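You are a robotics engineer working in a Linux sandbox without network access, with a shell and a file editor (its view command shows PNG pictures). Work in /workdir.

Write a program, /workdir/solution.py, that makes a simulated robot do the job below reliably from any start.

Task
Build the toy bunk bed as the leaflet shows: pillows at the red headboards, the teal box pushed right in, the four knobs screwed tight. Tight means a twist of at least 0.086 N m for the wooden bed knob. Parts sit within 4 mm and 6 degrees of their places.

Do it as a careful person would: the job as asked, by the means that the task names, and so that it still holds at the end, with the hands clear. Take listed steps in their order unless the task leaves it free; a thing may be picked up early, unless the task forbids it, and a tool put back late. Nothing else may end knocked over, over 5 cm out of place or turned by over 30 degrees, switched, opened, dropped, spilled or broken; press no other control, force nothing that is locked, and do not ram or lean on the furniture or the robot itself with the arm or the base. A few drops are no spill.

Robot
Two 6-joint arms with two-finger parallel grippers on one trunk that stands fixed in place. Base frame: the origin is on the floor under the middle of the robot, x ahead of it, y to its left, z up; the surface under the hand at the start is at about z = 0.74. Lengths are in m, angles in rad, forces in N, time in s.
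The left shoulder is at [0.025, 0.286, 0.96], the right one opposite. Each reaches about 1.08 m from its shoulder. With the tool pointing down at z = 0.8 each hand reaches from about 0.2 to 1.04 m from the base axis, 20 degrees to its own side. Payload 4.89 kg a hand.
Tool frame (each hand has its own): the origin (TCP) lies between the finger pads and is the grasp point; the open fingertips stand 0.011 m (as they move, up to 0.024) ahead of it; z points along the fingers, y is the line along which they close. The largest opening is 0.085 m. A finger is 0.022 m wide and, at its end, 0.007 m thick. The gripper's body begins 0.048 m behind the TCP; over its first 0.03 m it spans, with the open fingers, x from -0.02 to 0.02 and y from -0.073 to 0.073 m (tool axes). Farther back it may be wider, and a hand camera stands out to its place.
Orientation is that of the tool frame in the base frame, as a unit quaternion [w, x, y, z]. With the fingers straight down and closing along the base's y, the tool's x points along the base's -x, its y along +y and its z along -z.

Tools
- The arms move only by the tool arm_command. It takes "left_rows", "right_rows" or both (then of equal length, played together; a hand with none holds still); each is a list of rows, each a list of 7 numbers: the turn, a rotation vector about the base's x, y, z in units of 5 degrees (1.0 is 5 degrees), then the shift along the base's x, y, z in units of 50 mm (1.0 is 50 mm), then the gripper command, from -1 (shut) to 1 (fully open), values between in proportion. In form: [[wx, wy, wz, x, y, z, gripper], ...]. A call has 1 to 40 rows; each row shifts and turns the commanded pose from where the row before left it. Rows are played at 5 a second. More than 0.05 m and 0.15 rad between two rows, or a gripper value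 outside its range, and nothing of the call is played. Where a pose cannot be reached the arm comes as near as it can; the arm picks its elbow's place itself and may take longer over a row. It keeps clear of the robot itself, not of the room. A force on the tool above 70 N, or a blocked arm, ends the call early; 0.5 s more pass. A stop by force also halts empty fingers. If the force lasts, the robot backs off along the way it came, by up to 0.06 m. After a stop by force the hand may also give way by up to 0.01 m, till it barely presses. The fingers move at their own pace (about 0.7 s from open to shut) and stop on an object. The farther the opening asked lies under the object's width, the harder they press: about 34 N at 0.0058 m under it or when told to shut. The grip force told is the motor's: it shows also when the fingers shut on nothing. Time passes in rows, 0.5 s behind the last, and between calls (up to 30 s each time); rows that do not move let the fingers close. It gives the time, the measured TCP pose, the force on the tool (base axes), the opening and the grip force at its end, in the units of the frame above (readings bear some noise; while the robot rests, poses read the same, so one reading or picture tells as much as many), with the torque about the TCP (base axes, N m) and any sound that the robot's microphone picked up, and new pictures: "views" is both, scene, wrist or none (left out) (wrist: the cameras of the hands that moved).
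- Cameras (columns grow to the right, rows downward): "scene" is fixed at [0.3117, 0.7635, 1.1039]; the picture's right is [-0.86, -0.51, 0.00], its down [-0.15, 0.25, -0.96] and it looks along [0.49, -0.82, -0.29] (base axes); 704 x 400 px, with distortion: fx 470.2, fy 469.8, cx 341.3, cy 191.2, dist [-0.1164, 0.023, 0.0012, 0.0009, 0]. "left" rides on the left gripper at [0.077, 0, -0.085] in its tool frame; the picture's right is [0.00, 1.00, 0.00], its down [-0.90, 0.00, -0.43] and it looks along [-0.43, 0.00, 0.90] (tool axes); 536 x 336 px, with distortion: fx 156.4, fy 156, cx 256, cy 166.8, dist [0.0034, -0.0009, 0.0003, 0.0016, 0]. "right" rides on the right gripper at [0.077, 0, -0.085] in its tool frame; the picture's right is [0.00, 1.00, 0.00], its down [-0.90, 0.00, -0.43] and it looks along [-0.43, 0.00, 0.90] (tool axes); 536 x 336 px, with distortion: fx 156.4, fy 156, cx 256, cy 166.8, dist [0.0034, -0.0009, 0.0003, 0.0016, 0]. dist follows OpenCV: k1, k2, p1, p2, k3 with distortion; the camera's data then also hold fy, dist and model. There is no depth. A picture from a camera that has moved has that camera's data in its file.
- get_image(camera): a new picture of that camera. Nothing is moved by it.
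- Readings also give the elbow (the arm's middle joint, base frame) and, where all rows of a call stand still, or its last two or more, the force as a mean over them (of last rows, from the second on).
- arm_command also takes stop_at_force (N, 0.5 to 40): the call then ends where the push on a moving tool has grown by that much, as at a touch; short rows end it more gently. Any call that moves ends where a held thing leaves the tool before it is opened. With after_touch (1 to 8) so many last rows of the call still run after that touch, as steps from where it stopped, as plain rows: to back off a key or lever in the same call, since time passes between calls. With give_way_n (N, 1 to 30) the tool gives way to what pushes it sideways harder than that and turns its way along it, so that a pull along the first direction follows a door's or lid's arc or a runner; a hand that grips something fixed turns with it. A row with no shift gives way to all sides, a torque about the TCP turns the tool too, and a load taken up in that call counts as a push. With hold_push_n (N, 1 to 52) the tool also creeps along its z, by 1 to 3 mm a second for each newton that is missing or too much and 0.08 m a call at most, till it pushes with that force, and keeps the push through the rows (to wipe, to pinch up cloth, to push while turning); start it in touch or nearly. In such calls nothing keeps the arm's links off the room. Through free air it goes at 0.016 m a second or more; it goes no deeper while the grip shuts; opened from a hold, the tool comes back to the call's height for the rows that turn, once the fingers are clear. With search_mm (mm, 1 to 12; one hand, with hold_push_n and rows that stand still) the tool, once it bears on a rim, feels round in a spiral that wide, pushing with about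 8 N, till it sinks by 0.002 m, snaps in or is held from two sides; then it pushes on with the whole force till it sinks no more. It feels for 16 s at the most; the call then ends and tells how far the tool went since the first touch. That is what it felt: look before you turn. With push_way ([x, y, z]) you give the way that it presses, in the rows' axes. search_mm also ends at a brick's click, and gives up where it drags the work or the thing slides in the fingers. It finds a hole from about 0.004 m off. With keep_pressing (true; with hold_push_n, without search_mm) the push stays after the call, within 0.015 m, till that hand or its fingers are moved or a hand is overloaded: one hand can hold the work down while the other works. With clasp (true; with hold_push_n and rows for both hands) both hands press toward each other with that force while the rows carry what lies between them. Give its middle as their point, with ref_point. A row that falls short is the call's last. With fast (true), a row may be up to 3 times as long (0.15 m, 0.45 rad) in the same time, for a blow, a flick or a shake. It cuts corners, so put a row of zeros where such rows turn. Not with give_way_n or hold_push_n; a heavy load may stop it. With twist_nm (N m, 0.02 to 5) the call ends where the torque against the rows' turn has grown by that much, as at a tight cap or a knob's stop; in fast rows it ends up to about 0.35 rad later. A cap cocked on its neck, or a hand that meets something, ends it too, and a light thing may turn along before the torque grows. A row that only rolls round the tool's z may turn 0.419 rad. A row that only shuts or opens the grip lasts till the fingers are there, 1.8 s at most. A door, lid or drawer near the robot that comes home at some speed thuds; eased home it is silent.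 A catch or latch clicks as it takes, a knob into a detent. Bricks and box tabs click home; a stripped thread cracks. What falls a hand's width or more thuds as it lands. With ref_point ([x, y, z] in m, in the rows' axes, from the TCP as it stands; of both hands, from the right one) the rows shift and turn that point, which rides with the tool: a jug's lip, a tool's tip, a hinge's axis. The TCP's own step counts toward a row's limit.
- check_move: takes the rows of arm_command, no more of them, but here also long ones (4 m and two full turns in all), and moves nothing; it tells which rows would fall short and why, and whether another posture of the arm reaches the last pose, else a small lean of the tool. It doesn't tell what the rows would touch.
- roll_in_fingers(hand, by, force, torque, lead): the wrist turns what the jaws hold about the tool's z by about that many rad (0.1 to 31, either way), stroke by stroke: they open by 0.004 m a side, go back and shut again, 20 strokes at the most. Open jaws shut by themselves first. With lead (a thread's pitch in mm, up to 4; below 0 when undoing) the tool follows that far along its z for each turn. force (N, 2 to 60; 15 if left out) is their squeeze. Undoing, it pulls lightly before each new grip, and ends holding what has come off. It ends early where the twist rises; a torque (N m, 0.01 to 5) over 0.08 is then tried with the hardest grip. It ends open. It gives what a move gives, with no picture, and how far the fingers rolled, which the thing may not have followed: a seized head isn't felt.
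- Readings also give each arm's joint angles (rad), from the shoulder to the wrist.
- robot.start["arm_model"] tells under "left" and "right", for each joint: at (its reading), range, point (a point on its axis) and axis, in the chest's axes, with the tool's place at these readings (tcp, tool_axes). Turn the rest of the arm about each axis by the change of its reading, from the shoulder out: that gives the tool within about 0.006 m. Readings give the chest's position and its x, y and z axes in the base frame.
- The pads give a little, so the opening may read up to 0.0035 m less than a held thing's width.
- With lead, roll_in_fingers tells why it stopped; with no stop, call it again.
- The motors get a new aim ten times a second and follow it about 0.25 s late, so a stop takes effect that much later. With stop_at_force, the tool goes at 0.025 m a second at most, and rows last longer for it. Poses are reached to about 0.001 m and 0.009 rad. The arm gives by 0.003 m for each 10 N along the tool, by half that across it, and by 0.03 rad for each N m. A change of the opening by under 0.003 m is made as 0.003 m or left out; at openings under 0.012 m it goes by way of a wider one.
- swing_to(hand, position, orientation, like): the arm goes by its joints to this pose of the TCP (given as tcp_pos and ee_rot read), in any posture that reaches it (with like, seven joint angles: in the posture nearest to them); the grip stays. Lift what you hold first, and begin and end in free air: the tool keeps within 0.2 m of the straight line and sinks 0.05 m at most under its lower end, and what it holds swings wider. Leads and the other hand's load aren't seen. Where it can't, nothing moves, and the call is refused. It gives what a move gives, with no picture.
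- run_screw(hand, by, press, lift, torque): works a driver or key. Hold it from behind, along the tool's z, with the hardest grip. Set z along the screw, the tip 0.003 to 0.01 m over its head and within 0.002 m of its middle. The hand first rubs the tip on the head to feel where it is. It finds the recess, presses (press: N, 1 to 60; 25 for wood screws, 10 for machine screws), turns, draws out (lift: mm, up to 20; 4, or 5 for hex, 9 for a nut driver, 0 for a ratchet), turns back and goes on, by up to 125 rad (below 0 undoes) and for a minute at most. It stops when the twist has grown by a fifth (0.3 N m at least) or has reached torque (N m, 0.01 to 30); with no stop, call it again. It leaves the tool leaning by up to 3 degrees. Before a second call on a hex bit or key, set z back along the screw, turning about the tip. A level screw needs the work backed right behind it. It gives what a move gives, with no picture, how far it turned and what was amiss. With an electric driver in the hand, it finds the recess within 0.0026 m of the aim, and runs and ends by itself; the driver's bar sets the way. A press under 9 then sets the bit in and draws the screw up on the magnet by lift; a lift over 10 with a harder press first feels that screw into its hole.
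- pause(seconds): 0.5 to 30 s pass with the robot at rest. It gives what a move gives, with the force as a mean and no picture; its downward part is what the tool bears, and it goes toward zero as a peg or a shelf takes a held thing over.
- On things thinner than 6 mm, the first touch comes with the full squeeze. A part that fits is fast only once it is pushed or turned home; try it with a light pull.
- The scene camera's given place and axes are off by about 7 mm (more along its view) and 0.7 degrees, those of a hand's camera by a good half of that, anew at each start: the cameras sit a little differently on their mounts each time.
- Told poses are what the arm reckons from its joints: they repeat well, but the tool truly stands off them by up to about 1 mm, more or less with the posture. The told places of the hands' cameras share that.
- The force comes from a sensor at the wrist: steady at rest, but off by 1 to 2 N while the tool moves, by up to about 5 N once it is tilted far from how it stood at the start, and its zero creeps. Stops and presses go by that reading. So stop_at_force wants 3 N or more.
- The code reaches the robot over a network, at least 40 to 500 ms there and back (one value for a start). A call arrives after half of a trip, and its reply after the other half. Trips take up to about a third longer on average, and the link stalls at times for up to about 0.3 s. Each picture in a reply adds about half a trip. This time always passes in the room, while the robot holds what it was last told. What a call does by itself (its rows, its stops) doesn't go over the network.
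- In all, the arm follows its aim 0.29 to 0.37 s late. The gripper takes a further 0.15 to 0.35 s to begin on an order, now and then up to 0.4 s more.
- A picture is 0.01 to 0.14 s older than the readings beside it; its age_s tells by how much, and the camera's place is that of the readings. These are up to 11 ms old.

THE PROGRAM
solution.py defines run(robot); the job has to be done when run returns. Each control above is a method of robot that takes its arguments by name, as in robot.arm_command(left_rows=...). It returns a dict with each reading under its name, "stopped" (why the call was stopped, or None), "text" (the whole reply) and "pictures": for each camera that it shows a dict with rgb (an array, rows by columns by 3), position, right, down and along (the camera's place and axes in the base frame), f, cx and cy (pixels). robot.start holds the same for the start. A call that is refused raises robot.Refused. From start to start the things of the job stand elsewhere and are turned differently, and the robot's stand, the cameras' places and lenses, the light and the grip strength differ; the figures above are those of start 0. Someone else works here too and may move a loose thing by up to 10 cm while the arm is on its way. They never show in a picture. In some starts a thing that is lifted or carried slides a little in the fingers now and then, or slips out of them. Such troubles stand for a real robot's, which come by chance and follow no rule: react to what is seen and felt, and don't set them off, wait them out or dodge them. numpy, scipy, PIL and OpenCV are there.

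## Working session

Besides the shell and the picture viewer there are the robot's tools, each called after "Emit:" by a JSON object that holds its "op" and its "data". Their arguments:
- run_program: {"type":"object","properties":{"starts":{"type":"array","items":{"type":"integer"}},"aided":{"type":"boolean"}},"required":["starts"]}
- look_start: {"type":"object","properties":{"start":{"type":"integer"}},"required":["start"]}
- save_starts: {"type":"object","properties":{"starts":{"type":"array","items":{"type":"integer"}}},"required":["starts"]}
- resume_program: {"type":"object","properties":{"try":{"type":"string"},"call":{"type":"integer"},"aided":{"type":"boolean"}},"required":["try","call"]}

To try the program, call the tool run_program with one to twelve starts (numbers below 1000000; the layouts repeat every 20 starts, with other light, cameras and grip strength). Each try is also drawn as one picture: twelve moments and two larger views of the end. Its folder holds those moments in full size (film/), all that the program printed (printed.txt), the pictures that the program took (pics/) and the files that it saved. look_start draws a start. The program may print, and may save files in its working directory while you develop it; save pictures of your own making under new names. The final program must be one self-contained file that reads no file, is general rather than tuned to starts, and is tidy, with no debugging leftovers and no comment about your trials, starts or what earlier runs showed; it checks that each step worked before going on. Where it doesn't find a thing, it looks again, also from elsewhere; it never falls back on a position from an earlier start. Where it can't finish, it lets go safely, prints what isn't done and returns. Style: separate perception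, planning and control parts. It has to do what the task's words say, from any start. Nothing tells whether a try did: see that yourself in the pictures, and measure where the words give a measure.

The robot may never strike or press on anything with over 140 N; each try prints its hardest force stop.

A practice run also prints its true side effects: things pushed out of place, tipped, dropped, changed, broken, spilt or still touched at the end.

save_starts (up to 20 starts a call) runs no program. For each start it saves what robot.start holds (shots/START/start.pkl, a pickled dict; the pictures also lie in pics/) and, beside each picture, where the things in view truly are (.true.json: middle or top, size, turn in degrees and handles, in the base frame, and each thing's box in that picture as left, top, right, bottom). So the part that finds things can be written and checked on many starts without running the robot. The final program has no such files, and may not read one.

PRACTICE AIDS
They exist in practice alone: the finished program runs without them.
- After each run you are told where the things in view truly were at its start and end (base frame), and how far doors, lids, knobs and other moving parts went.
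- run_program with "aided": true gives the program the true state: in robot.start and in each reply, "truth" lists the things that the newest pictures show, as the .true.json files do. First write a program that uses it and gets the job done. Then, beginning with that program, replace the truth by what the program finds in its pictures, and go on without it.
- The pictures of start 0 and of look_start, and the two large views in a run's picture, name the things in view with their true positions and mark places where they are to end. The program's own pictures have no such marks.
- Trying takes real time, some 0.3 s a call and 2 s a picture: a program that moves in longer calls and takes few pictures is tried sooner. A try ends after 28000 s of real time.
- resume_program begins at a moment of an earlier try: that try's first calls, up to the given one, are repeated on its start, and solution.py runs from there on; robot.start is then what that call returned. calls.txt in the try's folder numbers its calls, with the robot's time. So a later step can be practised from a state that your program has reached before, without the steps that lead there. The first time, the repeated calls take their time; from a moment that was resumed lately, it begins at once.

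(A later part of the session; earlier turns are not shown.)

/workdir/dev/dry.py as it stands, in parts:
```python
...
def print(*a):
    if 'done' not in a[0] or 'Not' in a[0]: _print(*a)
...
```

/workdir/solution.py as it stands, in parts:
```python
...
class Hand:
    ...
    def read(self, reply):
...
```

```bash
cd /workdir && cat src/80_builder.py; cat dev/build.py dev/hooks.py dev/log.py
```

```text
# ======================================================================================
# Control: building the bed
# ======================================================================================

TRIES = 6                   # for each step
IN_PLACE = (3.0, 5.0)       # the largest misfit (mm, degrees) that passes


class Builder(Handler):
    def __init__(self, robot):
        super().__init__(robot)
        self.done = {}          # step: the thing fitted in it
        self.site = None        # where the bed is to stand

    # ---- the job ----

    def build(self):
        self.take_stock()
        tries = Counter()
        while self.undone():
            step = self.undone()[0]
            tries[step] += 1
            if tries[step] > TRIES:
                raise Trouble(f"the {step.name} could not be fitted")
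            thing = self.choose(step)
            try:
                self.carry_out(step, thing)
                if not self.undone():
                    self.inspect()
            except Trouble as trouble:
                print(f"{step.name}: {trouble}; looking again")
                self.recover(thing)
                if len(self.done) == 1 and not self.on_site():
                    self.done.clear()

    def undone(self):
        return [step for step in LEAFLET if step not in self.done]

    def choose(self, step):
        """The loose thing of a step's kind that lies nearest to its place."""
        loose = [thing for thing in self.scene.of_kind(step.kind) if thing not in self.done.values()]
        return min(loose, key=lambda thing: distance(thing.pose, self.scene.seat(step)))

    def carry_out(self, step, thing):
        skills = {LOWER_BUNK: self.set_up_bunk, BOX: self.slide_box_in, KNOB: self.screw_knob_on}
        skills.get(step.kind, self.plug_in)(step, thing)
        self.done[step] = thing
        print(f"{step.name}: done")

    def inspect(self):
        """Looks the finished bed over; steps whose part has left its place become undone."""
        step = next(step for step in LEAFLET if step.kind is BOX)
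        self.push_box_home(step, self.done[step])
        self.review(self.survey(self.scene.the(LOWER_BUNK).middle))

    def recover(self, thing):
        """Empties the hands and finds everything again, above all this thing."""
        for point in (thing.middle, *LOOKING_PLACES, thing.middle):
            with suppress(Trouble):
                self.let_go()
                views = self.survey(point)
                self.finder.locate(self.scene.the(LOWER_BUNK), views)
                found = thing in self.done.values() or self.track_down(thing, views)
                if found or (thing.kind is BOX and not thing.lost):
                    return self.review(views, thing)
        raise Trouble(f"the {thing.kind.name} is nowhere to be seen")

    def review(self, views, *but):
        """Follows whatever has moved."""
        for thing in self.scene.things:
            if not thing.base and thing not in but:
                self.finder.locate(thing, views)
        for step, thing in list(self.done.items()):
            if thing.base and self.finder.strayed(thing, views):
                print(f"{step.name}: it has left its place")
                thing.base = None
                del self.done[step]

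    # ---- fitting a part ----

    def places(self, step):
        return [self.scene.seat(step) @ symmetry for symmetry in step.kind.symmetries]

    def place_for(self, step, thing):
        """The step's place, turned the way that is nearest to how the thing is."""
        return step.kind.turned_like(self.scene.seat(step), thing.pose)

    def insert(self, step, plan, short=0.0):
        """Brings the load into its place, or so many millimetres short of it, and keeps hold of it."""
        hand, thing = plan.hand, plan.hand.load

        def above(mm):
            return hand.tool_for(raised(self.place_for(step, thing), mm * MM))

        self.bring(hand, raised(plan.goal, (step.depth + 30) * MM))
        for attempt in range(4):
            for gap in (6, 3):
                self.check_load(hand, self.look_at_bed(hand))
                if norm((above(0) - hand.pose)[:2, 3]) > 0.012:
                    self.bring(hand, raised(self.place_for(step, thing), (step.depth + 20) * MM))
                self.arms.feel(hand, above(step.depth + gap))
            self.press_down(hand, above(short), step.depth - short, searching=attempt > 1)
            self.check_load(hand, self.look_at_bed(hand))
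            place = raised(self.scene.seat(step), short * MM)
            entered = thing.pose[2, 3] - place[2, 3] < (step.depth - short) / 2 * MM
            if entered and (step.kind.misfit(thing.pose, place) < IN_PLACE).all():
                return
            self.arms.feel(hand, raised(hand.pose, above(step.depth + 15)[2, 3] - hand.pose[2, 3]), 20)
        raise Trouble("it doesn't go in")

    def press_down(self, hand, goal, depth, searching):
        """Lowers the tool to a goal. A load that sticks is jiggled, pushed harder, and at last felt into its hole."""
        def arrives(force):
            self.arms.feel(hand, raised(goal, -MM), force, 0.003 if depth > 8 else 0.002)
            return hand.pose[2, 3] - goal[2, 3] < min(2, depth / 2) * MM

        may_hang_unfelt = hand.load.kind in (BLUE_MATTRESS, YELLOW_MATTRESS)
        if arrives(4) and not may_hang_unfelt:
            return
        self.arms.jiggle(hand)
        if not any(map(arrives, (4, 8, 12) if depth > 4 else (4,))) and searching:
            self.arms.play({hand: [hand.pose] * 5}, hold_push_n=10, search_mm=3, push_way=[0, 0, -1])
            self.arms.play({hand: [raised(hand.pose, 2 * MM)]})

    def confirm(self, step, thing, hand):
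        """Checks that a thing which has been let go sits in its place, and notes it as a part of the bed."""
        views = self.look_at_bed(hand)
        self.finder.align(thing, views, (2, 2), frame(thing.middle))
        misfit = step.kind.misfit(thing.pose, self.scene.seat(step))
        if self.finder.likeness(thing, views) < SEEN / 2 or (misfit > IN_PLACE).any():
            raise Trouble(f"it doesn't sit in its place ({misfit[0]:.1f} mm, {misfit[1]:.1f} degrees)")
        thing.base, thing.pose = self.scene.the(step.base), self.place_for(step, thing)

    # ---- the steps ----

    def set_up_bunk(self, _step, thing):
        self.site = self.planner.building_site()
        if not self.on_site():
            self.set_down(self.fetch(thing, [self.site]).hand, self.site)
        if not self.on_site():
            raise Trouble("it doesn't stand where the bed is to be built")

    def on_site(self):
        return (LOWER_BUNK.misfit(self.scene.the(LOWER_BUNK).pose, self.site) < (20, 10)).all()

    def plug_in(self, step, thing):
        plan = self.fetch(thing, self.places(step))
        self.insert(step, plan)
        self.release(plan.hand)
        self.confirm(step, thing, plan.hand)

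    def slide_box_in(self, step, thing):
        out, half_in = BOX_LANE
        if (step.kind.misfit(thing.pose, self.scene.seat(step) @ shift(y=half_in / 2)) > (-half_in * 0.7, 8)).any():
            hand = self.fetch(thing, [self.scene.seat(step) @ shift(y=out)], slide=shift(y=half_in - out)).hand
            self.enter_box(step, hand)
            self.release(hand)
        self.push_box_home(step, thing)

    def enter_box(self, step, hand):
        """Lowers the box to the table before its opening and slides it half in, keeping hold of it."""
        (out, half_in), thing = BOX_LANE, hand.load

        def at(y, z):
            return hand.tool_for(self.scene.seat(step) @ shift(0, y, z))

        for _ in range(3):
            for height in (30, 12, 6):
                if norm((at(out, 0) - hand.pose)[:2, 3]) > 0.012:
                    self.bring(hand, self.scene.seat(step) @ shift(0, out, 30))
                self.arms.feel(hand, at(out, height))
                self.check_load(hand, self.look_at_bed(hand))
            inward = (at(half_in, 0) - at(out, 0))[:3, 3]
            self.arms.feel(hand, at(out, -5), 4, 0.002)
            self.arms.feel(hand, raised(hand.pose, MM))
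            self.arms.feel(hand, moved(hand.pose, inward), 6, 0.004)
            self.check_load(hand, self.look_at_bed(hand))
            if (step.kind.misfit(thing.pose, self.scene.seat(step) @ shift(y=half_in)) < (12, 8)).all():
                return
            self.arms.feel(hand, moved(hand.pose, -inward), 6, 0.004)
        raise Trouble("it doesn't enter its opening")

    def push_box_home(self, step, thing):
        """Pushes the box's knob with shut fingers till the box is seen to be right in."""
        hand = self.hand_near(thing)

        def pusher(out, up=0):
            return self.scene.seat(step) @ hand_pose(np.array([0, -65 - out, 29 + up]) * MM, 90, 25)

        def gap():
            return -(inverse(self.scene.seat(step)) @ thing.pose)[1, 3] / MM

        for _ in range(4):
            self.make_way(hand, pusher(0)[:3, 3], [pusher(0)])
            self.travel(hand, pusher(gap() + 15, 45))
            self.arms.grip(hand, 0)
            if not self.finder.follow_drawer(thing, self.look_at_bed(hand), step) or gap() > 65:
                thing.base = None
                self.done.pop(step, None)
                raise Trouble("the box doesn't show in its opening")
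            if gap() < 1.5:
                thing.base = self.scene.the(step.base)
                return
            for goal in (pusher(gap() + 12, 30), pusher(gap() + 12), pusher(-2.5)):
                if not self.arms.feel(hand, goal, 8, 0.004):
                    break
            self.arms.feel(hand, moved(hand.pose, (pusher(14, 3) - pusher(0))[:3, 3]), 12)
            thing.pose = self.scene.seat(step)
        raise Trouble("the box doesn't go right in")

    def screw_knob_on(self, step, thing):
        offset = (inverse(self.scene.seat(step)) @ thing.pose)[:3, 3] / MM
        started = norm(offset[:2]) < 3 and abs(offset[2]) < THREAD_LENGTH + 1.5 and tilt_of(thing.pose) < 10
        if started:
            thing.pose = raised(self.scene.seat(step), offset[2] * MM)
            hand = self.hand_near(thing)
            screwing = Screwing(self.arms, hand, thing)
            over = screwing.tool(STROKE_END)
            self.make_way(hand, thing.middle, [over])
            self.hover(hand, over, 34)
            self.arms.feel(hand, over)
        else:
            plan = self.fetch(thing, self.places(step)[::3], steepest=6)
            hand = plan.hand
            plan.goal = min(self.places(step), key=lambda place: abs(hand.kinematics.roll(hand.tool_for(place)) - 135))
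            self.insert(step, plan, THREAD_LENGTH)
            screwing = Screwing(self.arms, hand, hand.unload())
            screwing.start()
        screwing.finish()
        self.arms.grip(hand, 32)
        self.arms.feel(hand, raised(hand.pose, 0.045), 10)
        self.look_at_bed(hand)
        thing.pose = self.scene.seat(step)
        self.confirm(step, thing, hand)


def run(robot):
    builder = Builder(robot)
    try:
        builder.build()
        print("The bunk bed is built.")
    except Exception as error:
        print(f"Giving up: {error}. Not done: {', '.join(step.name for step in builder.undone())}.")
    finally:
        with suppress(Trouble):
            builder.let_go()
"""build.py final | dev [extra.py] | resume RUN STEPNAME[#k] [extra.py]"""
import sys,glob,pickle,base64,zlib
def records(run):
    f=open(glob.glob(f'/workdir/runs/{run}')[0]+'/log.pkl','rb')
    while True:
        try: yield pickle.load(f)
        except Exception: return
if __name__=='__main__':
    text='\n\n\n'.join(open(f).read().strip('\n') for f in sorted(glob.glob('/workdir/src/*.py')))+'\n'
    mode=sys.argv[1]
    if mode!='final': text+=open('/workdir/dev/hooks.py').read()
    if mode=='resume':
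        name,_,k=sys.argv[3].partition('#')
        r=[r for r in records(sys.argv[2]) if r[0]=='step' and r[2]==name][int(k or 0)]; r[3]['n']=r[1]
        text+=f'import base64,zlib\nRESUME=pickle.loads(zlib.decompress(base64.b64decode({base64.b64encode(zlib.compress(pickle.dumps(r[3])))!r})))\n'
        print('resume at call',r[1])
    if sys.argv[-1].endswith('.py') and len(sys.argv)>2: text+=open(sys.argv[-1]).read()
    open('/workdir/solution.py','w').write(text); compile(text,'s','exec')


# ---- dev hooks ----
import pickle, time, traceback
np.set_printoptions(precision=1, suppress=True, linewidth=200)
TRUE_NAMES = {"lower bunk": "lower toy", "upper bunk": "upper toy", "blue mattress": "blue", "yellow mattress": "yellow", "post": "bed post",
              "long rail": "long", "short rail": "short", "ladder": "ladder", "teal box": "bed box", "knob": "bed knob", "plain board": "plain", "drilled board": "drilled"}
class Spy:
    def __init__(s, robot):
        s.r, s.Refused, s.n, s.clock, s.truth, s.log = robot, robot.Refused, 0, 0, {}, open("log.pkl", "wb")
        s.start = robot.start
    def note(s, *a): pickle.dump(a, s.log); s.log.flush()
    def say(s, *a): s.note("say", " ".join(map(str, (f"[{s.n} {s.clock:.0f}s]",) + a)))
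    def get_image(s, camera):
        r = s.r.get_image(camera=camera); s.n += 1; p = r["pictures"][camera]; p["n"] = s.n; s.truth[s.n] = r.get("truth") or []
        s.note("pic", s.n, camera, {k: v for k, v in p.items() if k != "rgb"}, r.get("truth")); return r
    def arm_command(s, **k):
        s.n += 1; r = s.r.arm_command(**k); s.clock = r["clock"]; s.last = {a: b for a, b in r.items() if a != "pictures"}
        s.note("call", s.n, k, s.last)
        ex = [l for l in r["text"].split("\n") if not l.startswith(("left_", "right_", "chest", "clock", "left joints", "right joints", "stops so far"))]
        h = [x for x in ("left", "right") if x + "_rows" in k][-1]; o = {a: b for a, b in k.items() if "rows" not in a}
        s.say("   >", h[0], len(k[h + "_rows"]), *o.values(), np.array(r[h + "_tcp_pos"]) * 1000, "F", np.array(r[h + "_force"]), "T", r[h + "_wrist_torque"][2], "o", round(r[h + "_opening"] * 1000, 1),
              " | ".join(ex).replace("the force on the tool changed by as much as was asked", "FORCE").split("; the commanded")[0][:200])
        return r
_view_init = View.__init__
def _vi(s, picture, *a): _view_init(s, picture, *a); s.n = picture["n"]
View.__init__ = _vi
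def spy_on(b, spy):
    def state(): return [(t.kind.name, t.pose, t.base and b.scene.things.index(t.base)) for t in b.scene.things]
    def error(t, views):
        c = [x for v in views for x in spy.truth.get(v.n, []) if TRUE_NAMES[t.kind.name] in x["name"]]
        if not c: return ""
        x = min(c, key=lambda x: norm(x["centre"] - t.middle)); m = 360 / t.kind.turns
        return f"err {(t.middle - x['centre']) * 1000} yaw {(yaw_of(t.pose) - x.get('yaw', 0) + m / 2) % m - m / 2:.1f} truetilt {x.get('tilt')}"
    depth = [0]
    def watch(name):
        f = getattr(b.finder, name)
        def g(t, views, *a, **k):
            p0, t0 = t.pose, time.process_time(); depth[0] += 1
            try: r = f(t, views, *a, **k)
            finally: depth[0] -= 1
            if depth[0] == 0:
                spy.note("fit", spy.n, name, b.scene.things.index(t), [v.n for v in views], state(), p0, [h.camera.correction for h in b.arms.hands], [(h.opening, h.pose) for h in b.arms.hands])
                if name == "best_match":
                    x = Thing(t.kind, r.pose); spy.say("suspect", t.kind.name, f"like {r.likeness:.2f} tilt {tilt_of(r.pose):.0f}", x.middle * 1000, error(x, views), f"{time.process_time() - t0:.1f}s"); return r
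                spy.say(name, t.kind.name, r, f"like {b.finder.likeness(t, views[:4]):.2f} moved", t.kind.misfit(t.pose, p0), f"tilt {tilt_of(t.pose):.1f}", error(t, views), f"{time.process_time() - t0:.1f}s")
            return r
        setattr(b.finder, name, g)
    for n in ("locate", "follow_load", "align", "follow_drawer", "strayed", "best_match"): watch(n)
    pick, carry, confirm = b.pick, b.carry_out, b.confirm
    def _pick(t, plan):
        spy.say("PICK", t.kind.name, plan.hand.side, "at", plan.hand.kinematics.solve(t.pose @ plan.grasp.tool).angles, "to", plan.hand.kinematics.solve(plan.goal @ plan.grasp.tool).angles, "tool", plan.grasp.tool[:3, 3] * 1000, "open", plan.opening)
        return pick(t, plan)
    def _carry(step, t):
        spy.say("STEP", step.name)
        spy.note("step", spy.n, step.name, dict(things=state(), votes=b.scene.table_votes.astype(np.uint8), cams=[(h.camera.correction, h.camera.table_colour, h.asked_opening, h.home) for h in b.arms.hands],
                 done=[(s.name, b.scene.things.index(x)) for s, x in b.done.items()], start={**{k: v for k, v in spy.start.items() if k not in ("pictures", "truth")}, **getattr(spy, "last", {})}))
        try: return carry(step, t)
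        except Trouble as e: spy.say("TROUBLE", e); raise
    b.pick, b.carry_out = _pick, _carry
RESUME = None
_run, _binit = run, Builder.__init__
def _bi(b, spy):
    _binit(b, spy); spy_on(b, spy)
    if RESUME:
        kinds = {k.name: k for k in [*KIT, RACK, PLAIN_BOARD]}
        b.scene.things += [Thing(kinds[n], p) for n, p, _ in RESUME["things"]]
        for t, (_, _, base) in zip(b.scene.things, RESUME["things"]): t.base = None if base is None else b.scene.things[base]
        b.scene.table_votes += RESUME["votes"]; b.scene.note_table([]); b.finder.calibrated = b.finder.stock_known = True
        for h, c in zip(b.arms.hands, RESUME["cams"]): h.camera.correction, h.camera.table_colour, h.asked_opening, h.home = c
        b.done = {next(s for s in LEAFLET if s.name == n): b.scene.things[i] for n, i in RESUME["done"]}
        b.take_stock = lambda: None; b.site = b.scene.the(LOWER_BUNK).pose
    EXTRA(b, spy)
def EXTRA(b, spy): pass
Builder.__init__ = _bi
def run(robot):
    spy = Spy(robot); t0 = time.time()
    if RESUME: spy.start, spy.n = RESUME["start"], RESUME["n"]
    _build = Builder.build
    def build(b):
        try: _build(b)
        except Exception as e:
            if not isinstance(e, Trouble): traceback.print_exc(); print(traceback.format_exc())
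            raise
    Builder.build = build
    _run(spy)
    print(f"sim {spy.clock:.0f} s, cpu {time.process_time():.0f} s, calls {spy.n}")
import signal; signal.signal(signal.SIGPIPE,signal.SIG_DFL)
import sys; sys.path.insert(0,'/workdir/dev')
from build import records
lo,hi=(int(sys.argv[2]),int(sys.argv[3])) if len(sys.argv)>3 else (0,1e9)
for r in records(sys.argv[1]):
    if r[0]=='say' and lo<=int(r[1][1:].split()[0])<=hi: print(' '.join(r[1].split()).replace('[ ','[').replace(' ]',']'))
```

```bash
cd /workdir && for s in 238 214 261 17; do python3 dev/log.py 033_start$s > runs/033_start$s/log.txt; echo "=== $s"; grep -n -B9 -A3 TROUBLE runs/033_start$s/log.txt | cut -c1-200; grep -n "suspect" runs/033_start$s/log.txt | cut -c1-200; done
```

```text
=== 238
489-[484 1120s] align knob None like 0.69 moved [0.3 0.2] tilt 0.3 err [-0.5 0.2 0.5] yaw 5.8 truetilt 0 0.1s
490-[484 1120s] STEP yellow mattress
491-[484 1120s] PICK yellow mattress left at [5. 0. -0. -95.1] to [-27.7 0.1 0. -61.4] tool [0. 0. 28.3] open 73
492-[485 1128s] > l 23 [394.5 277. 960.4] F [-0.2 -1.9 -0.5] T 0.05 o 32.1
493-[486 1131s] > r 12 [394.6 -211.7 959.8] F [-0.6 0.5 -0.4] T -0.07 o 15.3
494-[487 1137s] > l 25 [742.7 344.7 845.9] F [-1.4 -1.1 0.9] T 0.01 o 32.1
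495-[488 1139s] > l 1 [742.7 344.7 846.] F [-1.5 -1.6 0.9] T 0.02 o 73.2
496-[489 1139s] locate yellow mattress True like 0.59 moved [1.1 0.1] tilt 0.0 err [0. -1. 0.2] yaw -0.0 truetilt 0 0.0s
497-[490 1144s] > l 15 5 [743.1 344.6 780.3] F [-1.8 -1.4 1.9] T 0.02 o 73.2 stopped in row 15 (left hand): FORCE
498:[490 1144s] TROUBLE the fingers met something on their way to the yellow mattress
499-[491 1146s] > l 9 [743.4 344.8 1020.6] F [-1.2 -0.5 0.1] T -0.01 o 73.2
500-[492 1148s] > r 4 [394.1 -211.5 1029.7] F [-0.9 0.5 -0.8] T -0.09 o 15.3
501-[493 1149s] > l 2 [743.5 344.8 1020.1] F [-1.1 -1. -0.1] T 0.02 o 73.2
508:[506 1171s] suspect yellow mattress like 0.65 tilt 0 [677.7 384.4 759.1] err [-0.3 0.4 -0.9] yaw 0.4 truetilt 0 32.8s
=== 214
288-[284 534s] STEP back foot knob
289-[284 534s] PICK knob right at [1.1 -0. 0. -1.1] to [13.5 0.1 -0.2 -13.9] tool [-0. 0. 43.8] open 36
290-[285 541s] > r 25 [548.9 -382.1 960.] F [0.2 0.6 0.6] T -0.03 o 32.0
291-[286 544s] > l 13 [548.8 106.1 959.8] F [0.2 -0.7 1.4] T -0.01 o 15.6
292-[287 547s] > r 12 [476.5 -277.9 876.9] F [-0.1 -0.3 0.7] T -0.01 o 32.0
293-[288 549s] > r 1 [476.5 -277.9 877.] F [0. -0.3 0.5] T -0.01 o 36.0
294-[289 549s] locate knob True like 0.84 moved [0.7 0.1] tilt 0.1 err [-0.8 0.4 0.6] yaw 1.0 truetilt 0 0.0s
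295-[290 553s] > r 16 5 [476.7 -277.9 805.8] F [-0.9 0.6 0.9] T 0.01 o 36.0
296-[291 553s] locate knob False like 0.02 moved [0. 0.] tilt 0.1 err [-34.8 37.4 0.6] yaw -9.0 truetilt 0 0.5s
297:[291 553s] TROUBLE the knob isn't where it was
298-[292 555s] > l 4 [548.3 106.2 1030.] F [1.1 -1.1 0.7] T -0.04 o 15.6
299-[293 557s] > r 9 [476. -278. 1020.8] F [-0.8 0.3 0.4] T 0.0 o 36.0
300-[294 558s] > l 2 [548.4 106.1 1030.] F [1. -1.1 0.9] T -0.03 o 15.6
307:[307 576s] suspect knob like 0.75 tilt 0 [510.4 -315. 782.5] err [-1.6 -0. 0.5] yaw -9.0 truetilt 0 2.5s
=== 261
412-[406 939s] STEP front foot knob
413-[406 939s] PICK knob right at [-5.4 0. 0. 5.2] to [21.9 0.1 0. -21.9] tool [-0. 0. 43.8] open 36
414-[407 947s] > r 21 [493. -391.4 959.5] F [-0.7 -0.4 0.3] T -0.02 o 32.4
415-[408 952s] > l 18 [332.2 119.3 961.] F [0.2 0.4 0.] T 0.02 o 16.4
416-[409 956s] > r 18 [520.9 -329.1 877.1] F [-0.2 0. 0.5] T -0.01 o 32.4
417-[410 958s] > r 1 [520.9 -329.1 877.1] F [-0.4 -0.1 0.5] T 0.0 o 36.4
418-[411 958s] locate knob True like 0.59 moved [0.8 0.1] tilt 0.1 err [0.5 1.1 0.4] yaw 3.9 truetilt 0 0.0s
419-[412 962s] > r 16 5 [519.2 -329.2 806.6] F [0.1 0.1 0.5] T 0.0 o 36.4
420-[413 962s] locate knob False like 0.01 moved [0. 0.] tilt 0.1 err [-37.5 -81.9 0.4] yaw 2.8 truetilt 0 0.4s
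421:[413 962s] TROUBLE the knob isn't where it was
422-[414 965s] > l 4 [331.9 119.5 1029.2] F [0.3 0. -0.2] T 0.02 o 16.4
423-[415 968s] > r 9 [519.1 -328.9 1020.] F [0.5 -0.1 -0.6] T 0.01 o 36.4
424-[416 969s] > l 2 [332. 119.4 1029.] F [0.3 0.4 -0.5] T 0.02 o 16.4
431:[429 989s] suspect knob like 0.49 tilt 0 [557.1 -246.8 782.4] err [0.1 0.2 0.4] yaw 2.9 truetilt 0 11.2s
=== 17
73-[81 176s] > l 18 [562.5 274. 846.9] F [0.2 -0.5 -0.4] T 0.03 o 16.4
74-[82 178s] > l 1 [562.4 274.1 846.9] F [-0.1 -0.3 -0.6] T 0.04 o 73.5
75-[83 178s] locate blue mattress True like 0.77 moved [1.1 0.3] tilt 0.3 err [0.9 -1.1 0.6] yaw 0.3 truetilt 0 0.0s
76-[84 183s] > l 15 5 [563.9 272.5 778.7] F [0. -0.5 -0.2] T 0.01 o 73.3
77-[85 183s] locate blue mattress True like 0.74 moved [1.4 0.4] tilt 0.3 err [0.3 -0.3 1.6] yaw 0.1 truetilt 0 0.0s
78-[86 184s] > l 2 5 [563.4 273.2 778.7] F [0.6 -1.1 -0.8] T 0.01 o 73.3
79-[87 187s] > l 1 [563. 273.9 778.8] F [0.6 -0.5 1.4] T 0.04 o 58.8
80-[88 189s] > l 5 20 [563.3 273.9 793.7] F [0.3 -0.7 -1.5] T 0.0 o 58.8
81-[89 192s] > l 11 [460.3 79.1 857.] F [0.4 -0.3 -0.9] T 0.04 o 0.0 stopped in row 10 (left hand): the held thing left the tool
82:[89 192s] TROUBLE the blue mattress slipped out of the fingers
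83-[90 193s] > l 1 [460.2 79.2 857.2] F [0.3 -0.2 -1.2] T 0.03 o 14.7
84-[91 195s] > l 7 [459.9 79.4 1019.4] F [-0.2 -0.2 -0.8] T 0.01 o 14.7
85-[92 197s] > r 4 [345.5 -164.3 1030.2] F [-0.6 0.5 -1.] T -0.02 o 14.7
--
518-[495 1122s] > l 17 [688.7 374.3 847.6] F [0.2 -1.4 -0.2] T 0.01 o 16.4
519-[496 1124s] > l 1 [688.6 374.2 848.] F [0.3 -0.9 0.1] T 0.02 o 73.5
520-[497 1124s] locate yellow mattress True like 0.77 moved [1.8 0.4] tilt 0.4 err [-0.2 -0.1 0.9] yaw 0.3 truetilt 0 0.1s
521-[498 1128s] > l 15 5 [686.2 375.8 778.3] F [0.5 -1.8 -0.6] T 0.02 o 73.5
522-[499 1128s] locate yellow mattress True like 0.74 moved [0.4 0.4] tilt 0.4 err [-0.2 0.2 1.2] yaw 0.3 truetilt 0 0.0s
523-[500 1130s] > l 2 5 [685.1 374.9 778.6] F [0.4 -1.1 0.] T 0.0 o 73.5
524-[501 1132s] > l 1 [685.2 374.9 778.8] F [0.3 -1.2 -0.1] T 0.0 o 59.2
525-[502 1134s] > l 5 20 [685.3 375.1 793.7] F [0. -1.3 -1.] T -0.01 o 59.2
526-[503 1136s] > l 20 [649.7 327.6 979.6] F [0.6 -1.8 0.2] T 0.01 o 28.3 heard: thud | stopped in row 8 (left hand): the held thing left the tool
527:[503 1136s] TROUBLE the yellow mattress slipped out of the fingers
528-[504 1138s] > l 1 [649.5 327.3 979.5] F [0.6 -1.4 -0.6] T 0.02 o 36.7
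529-[505 1140s] > l 3 [649.5 327.4 1019.6] F [0.1 -1.7 -1.] T 0.0 o 36.7
530-[506 1141s] > r 4 [347.8 -169.8 1030.1] F [-2.9 1.6 -1.] T -0.11 o 15.1
93:[106 220s] suspect blue mattress like 0.71 tilt 13 [474.5 87.8 810.4] err [0.5 -1.2 -1.6] yaw -0.4 truetilt 13 30.7s
538:[520 1164s] suspect yellow mattress like 0.81 tilt 179 [609.2 381.6 753.] err [0.2 -0.4 0.] yaw -0.3 truetilt 180 20.2s
```

```bash
cd /workdir && python3 dev/build.py final && wc -l solution.py && cp solution.py dev/final_034.py && python3 - <<'E'
import ast,re
src=open('/workdir/solution.py').read(); t=ast.parse(src)
names=set()
for n in ast.walk(t):
    if isinstance(n,(ast.FunctionDef,ast.ClassDef)): names.add(n.name)
    elif isinstance(n,(ast.Import,ast.ImportFrom)): names|={(a.asname or a.name) for a in n.names}
for n in t.body:
    if isinstance(n,ast.Assign): names|={x.id for tg in n.targets for x in ast.walk(tg) if isinstance(x,ast.Name)}
print([n for n in names if len(re.findall(r'\b'+n+r'\b',src))<2])
for f in ast.walk(t):
    if isinstance(f,ast.FunctionDef):
        st={x.id for x in ast.walk(f) if isinstance(x,ast.Name) and isinstance(x.ctx,ast.Store)}|{a.arg for a in f.args.args}
        ld={x.id for x in ast.walk(f) if isinstance(x,ast.Name) and isinstance(x.ctx,ast.Load)}
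        u=[x for x in st-ld if not x.startswith('_')]
        if u: print(f.name,u)
print(re.findall(r'open\(|pickle|truth|import time',src))
E
```

```text
2223 solution.py
[]
guesses ['score']
[]
```

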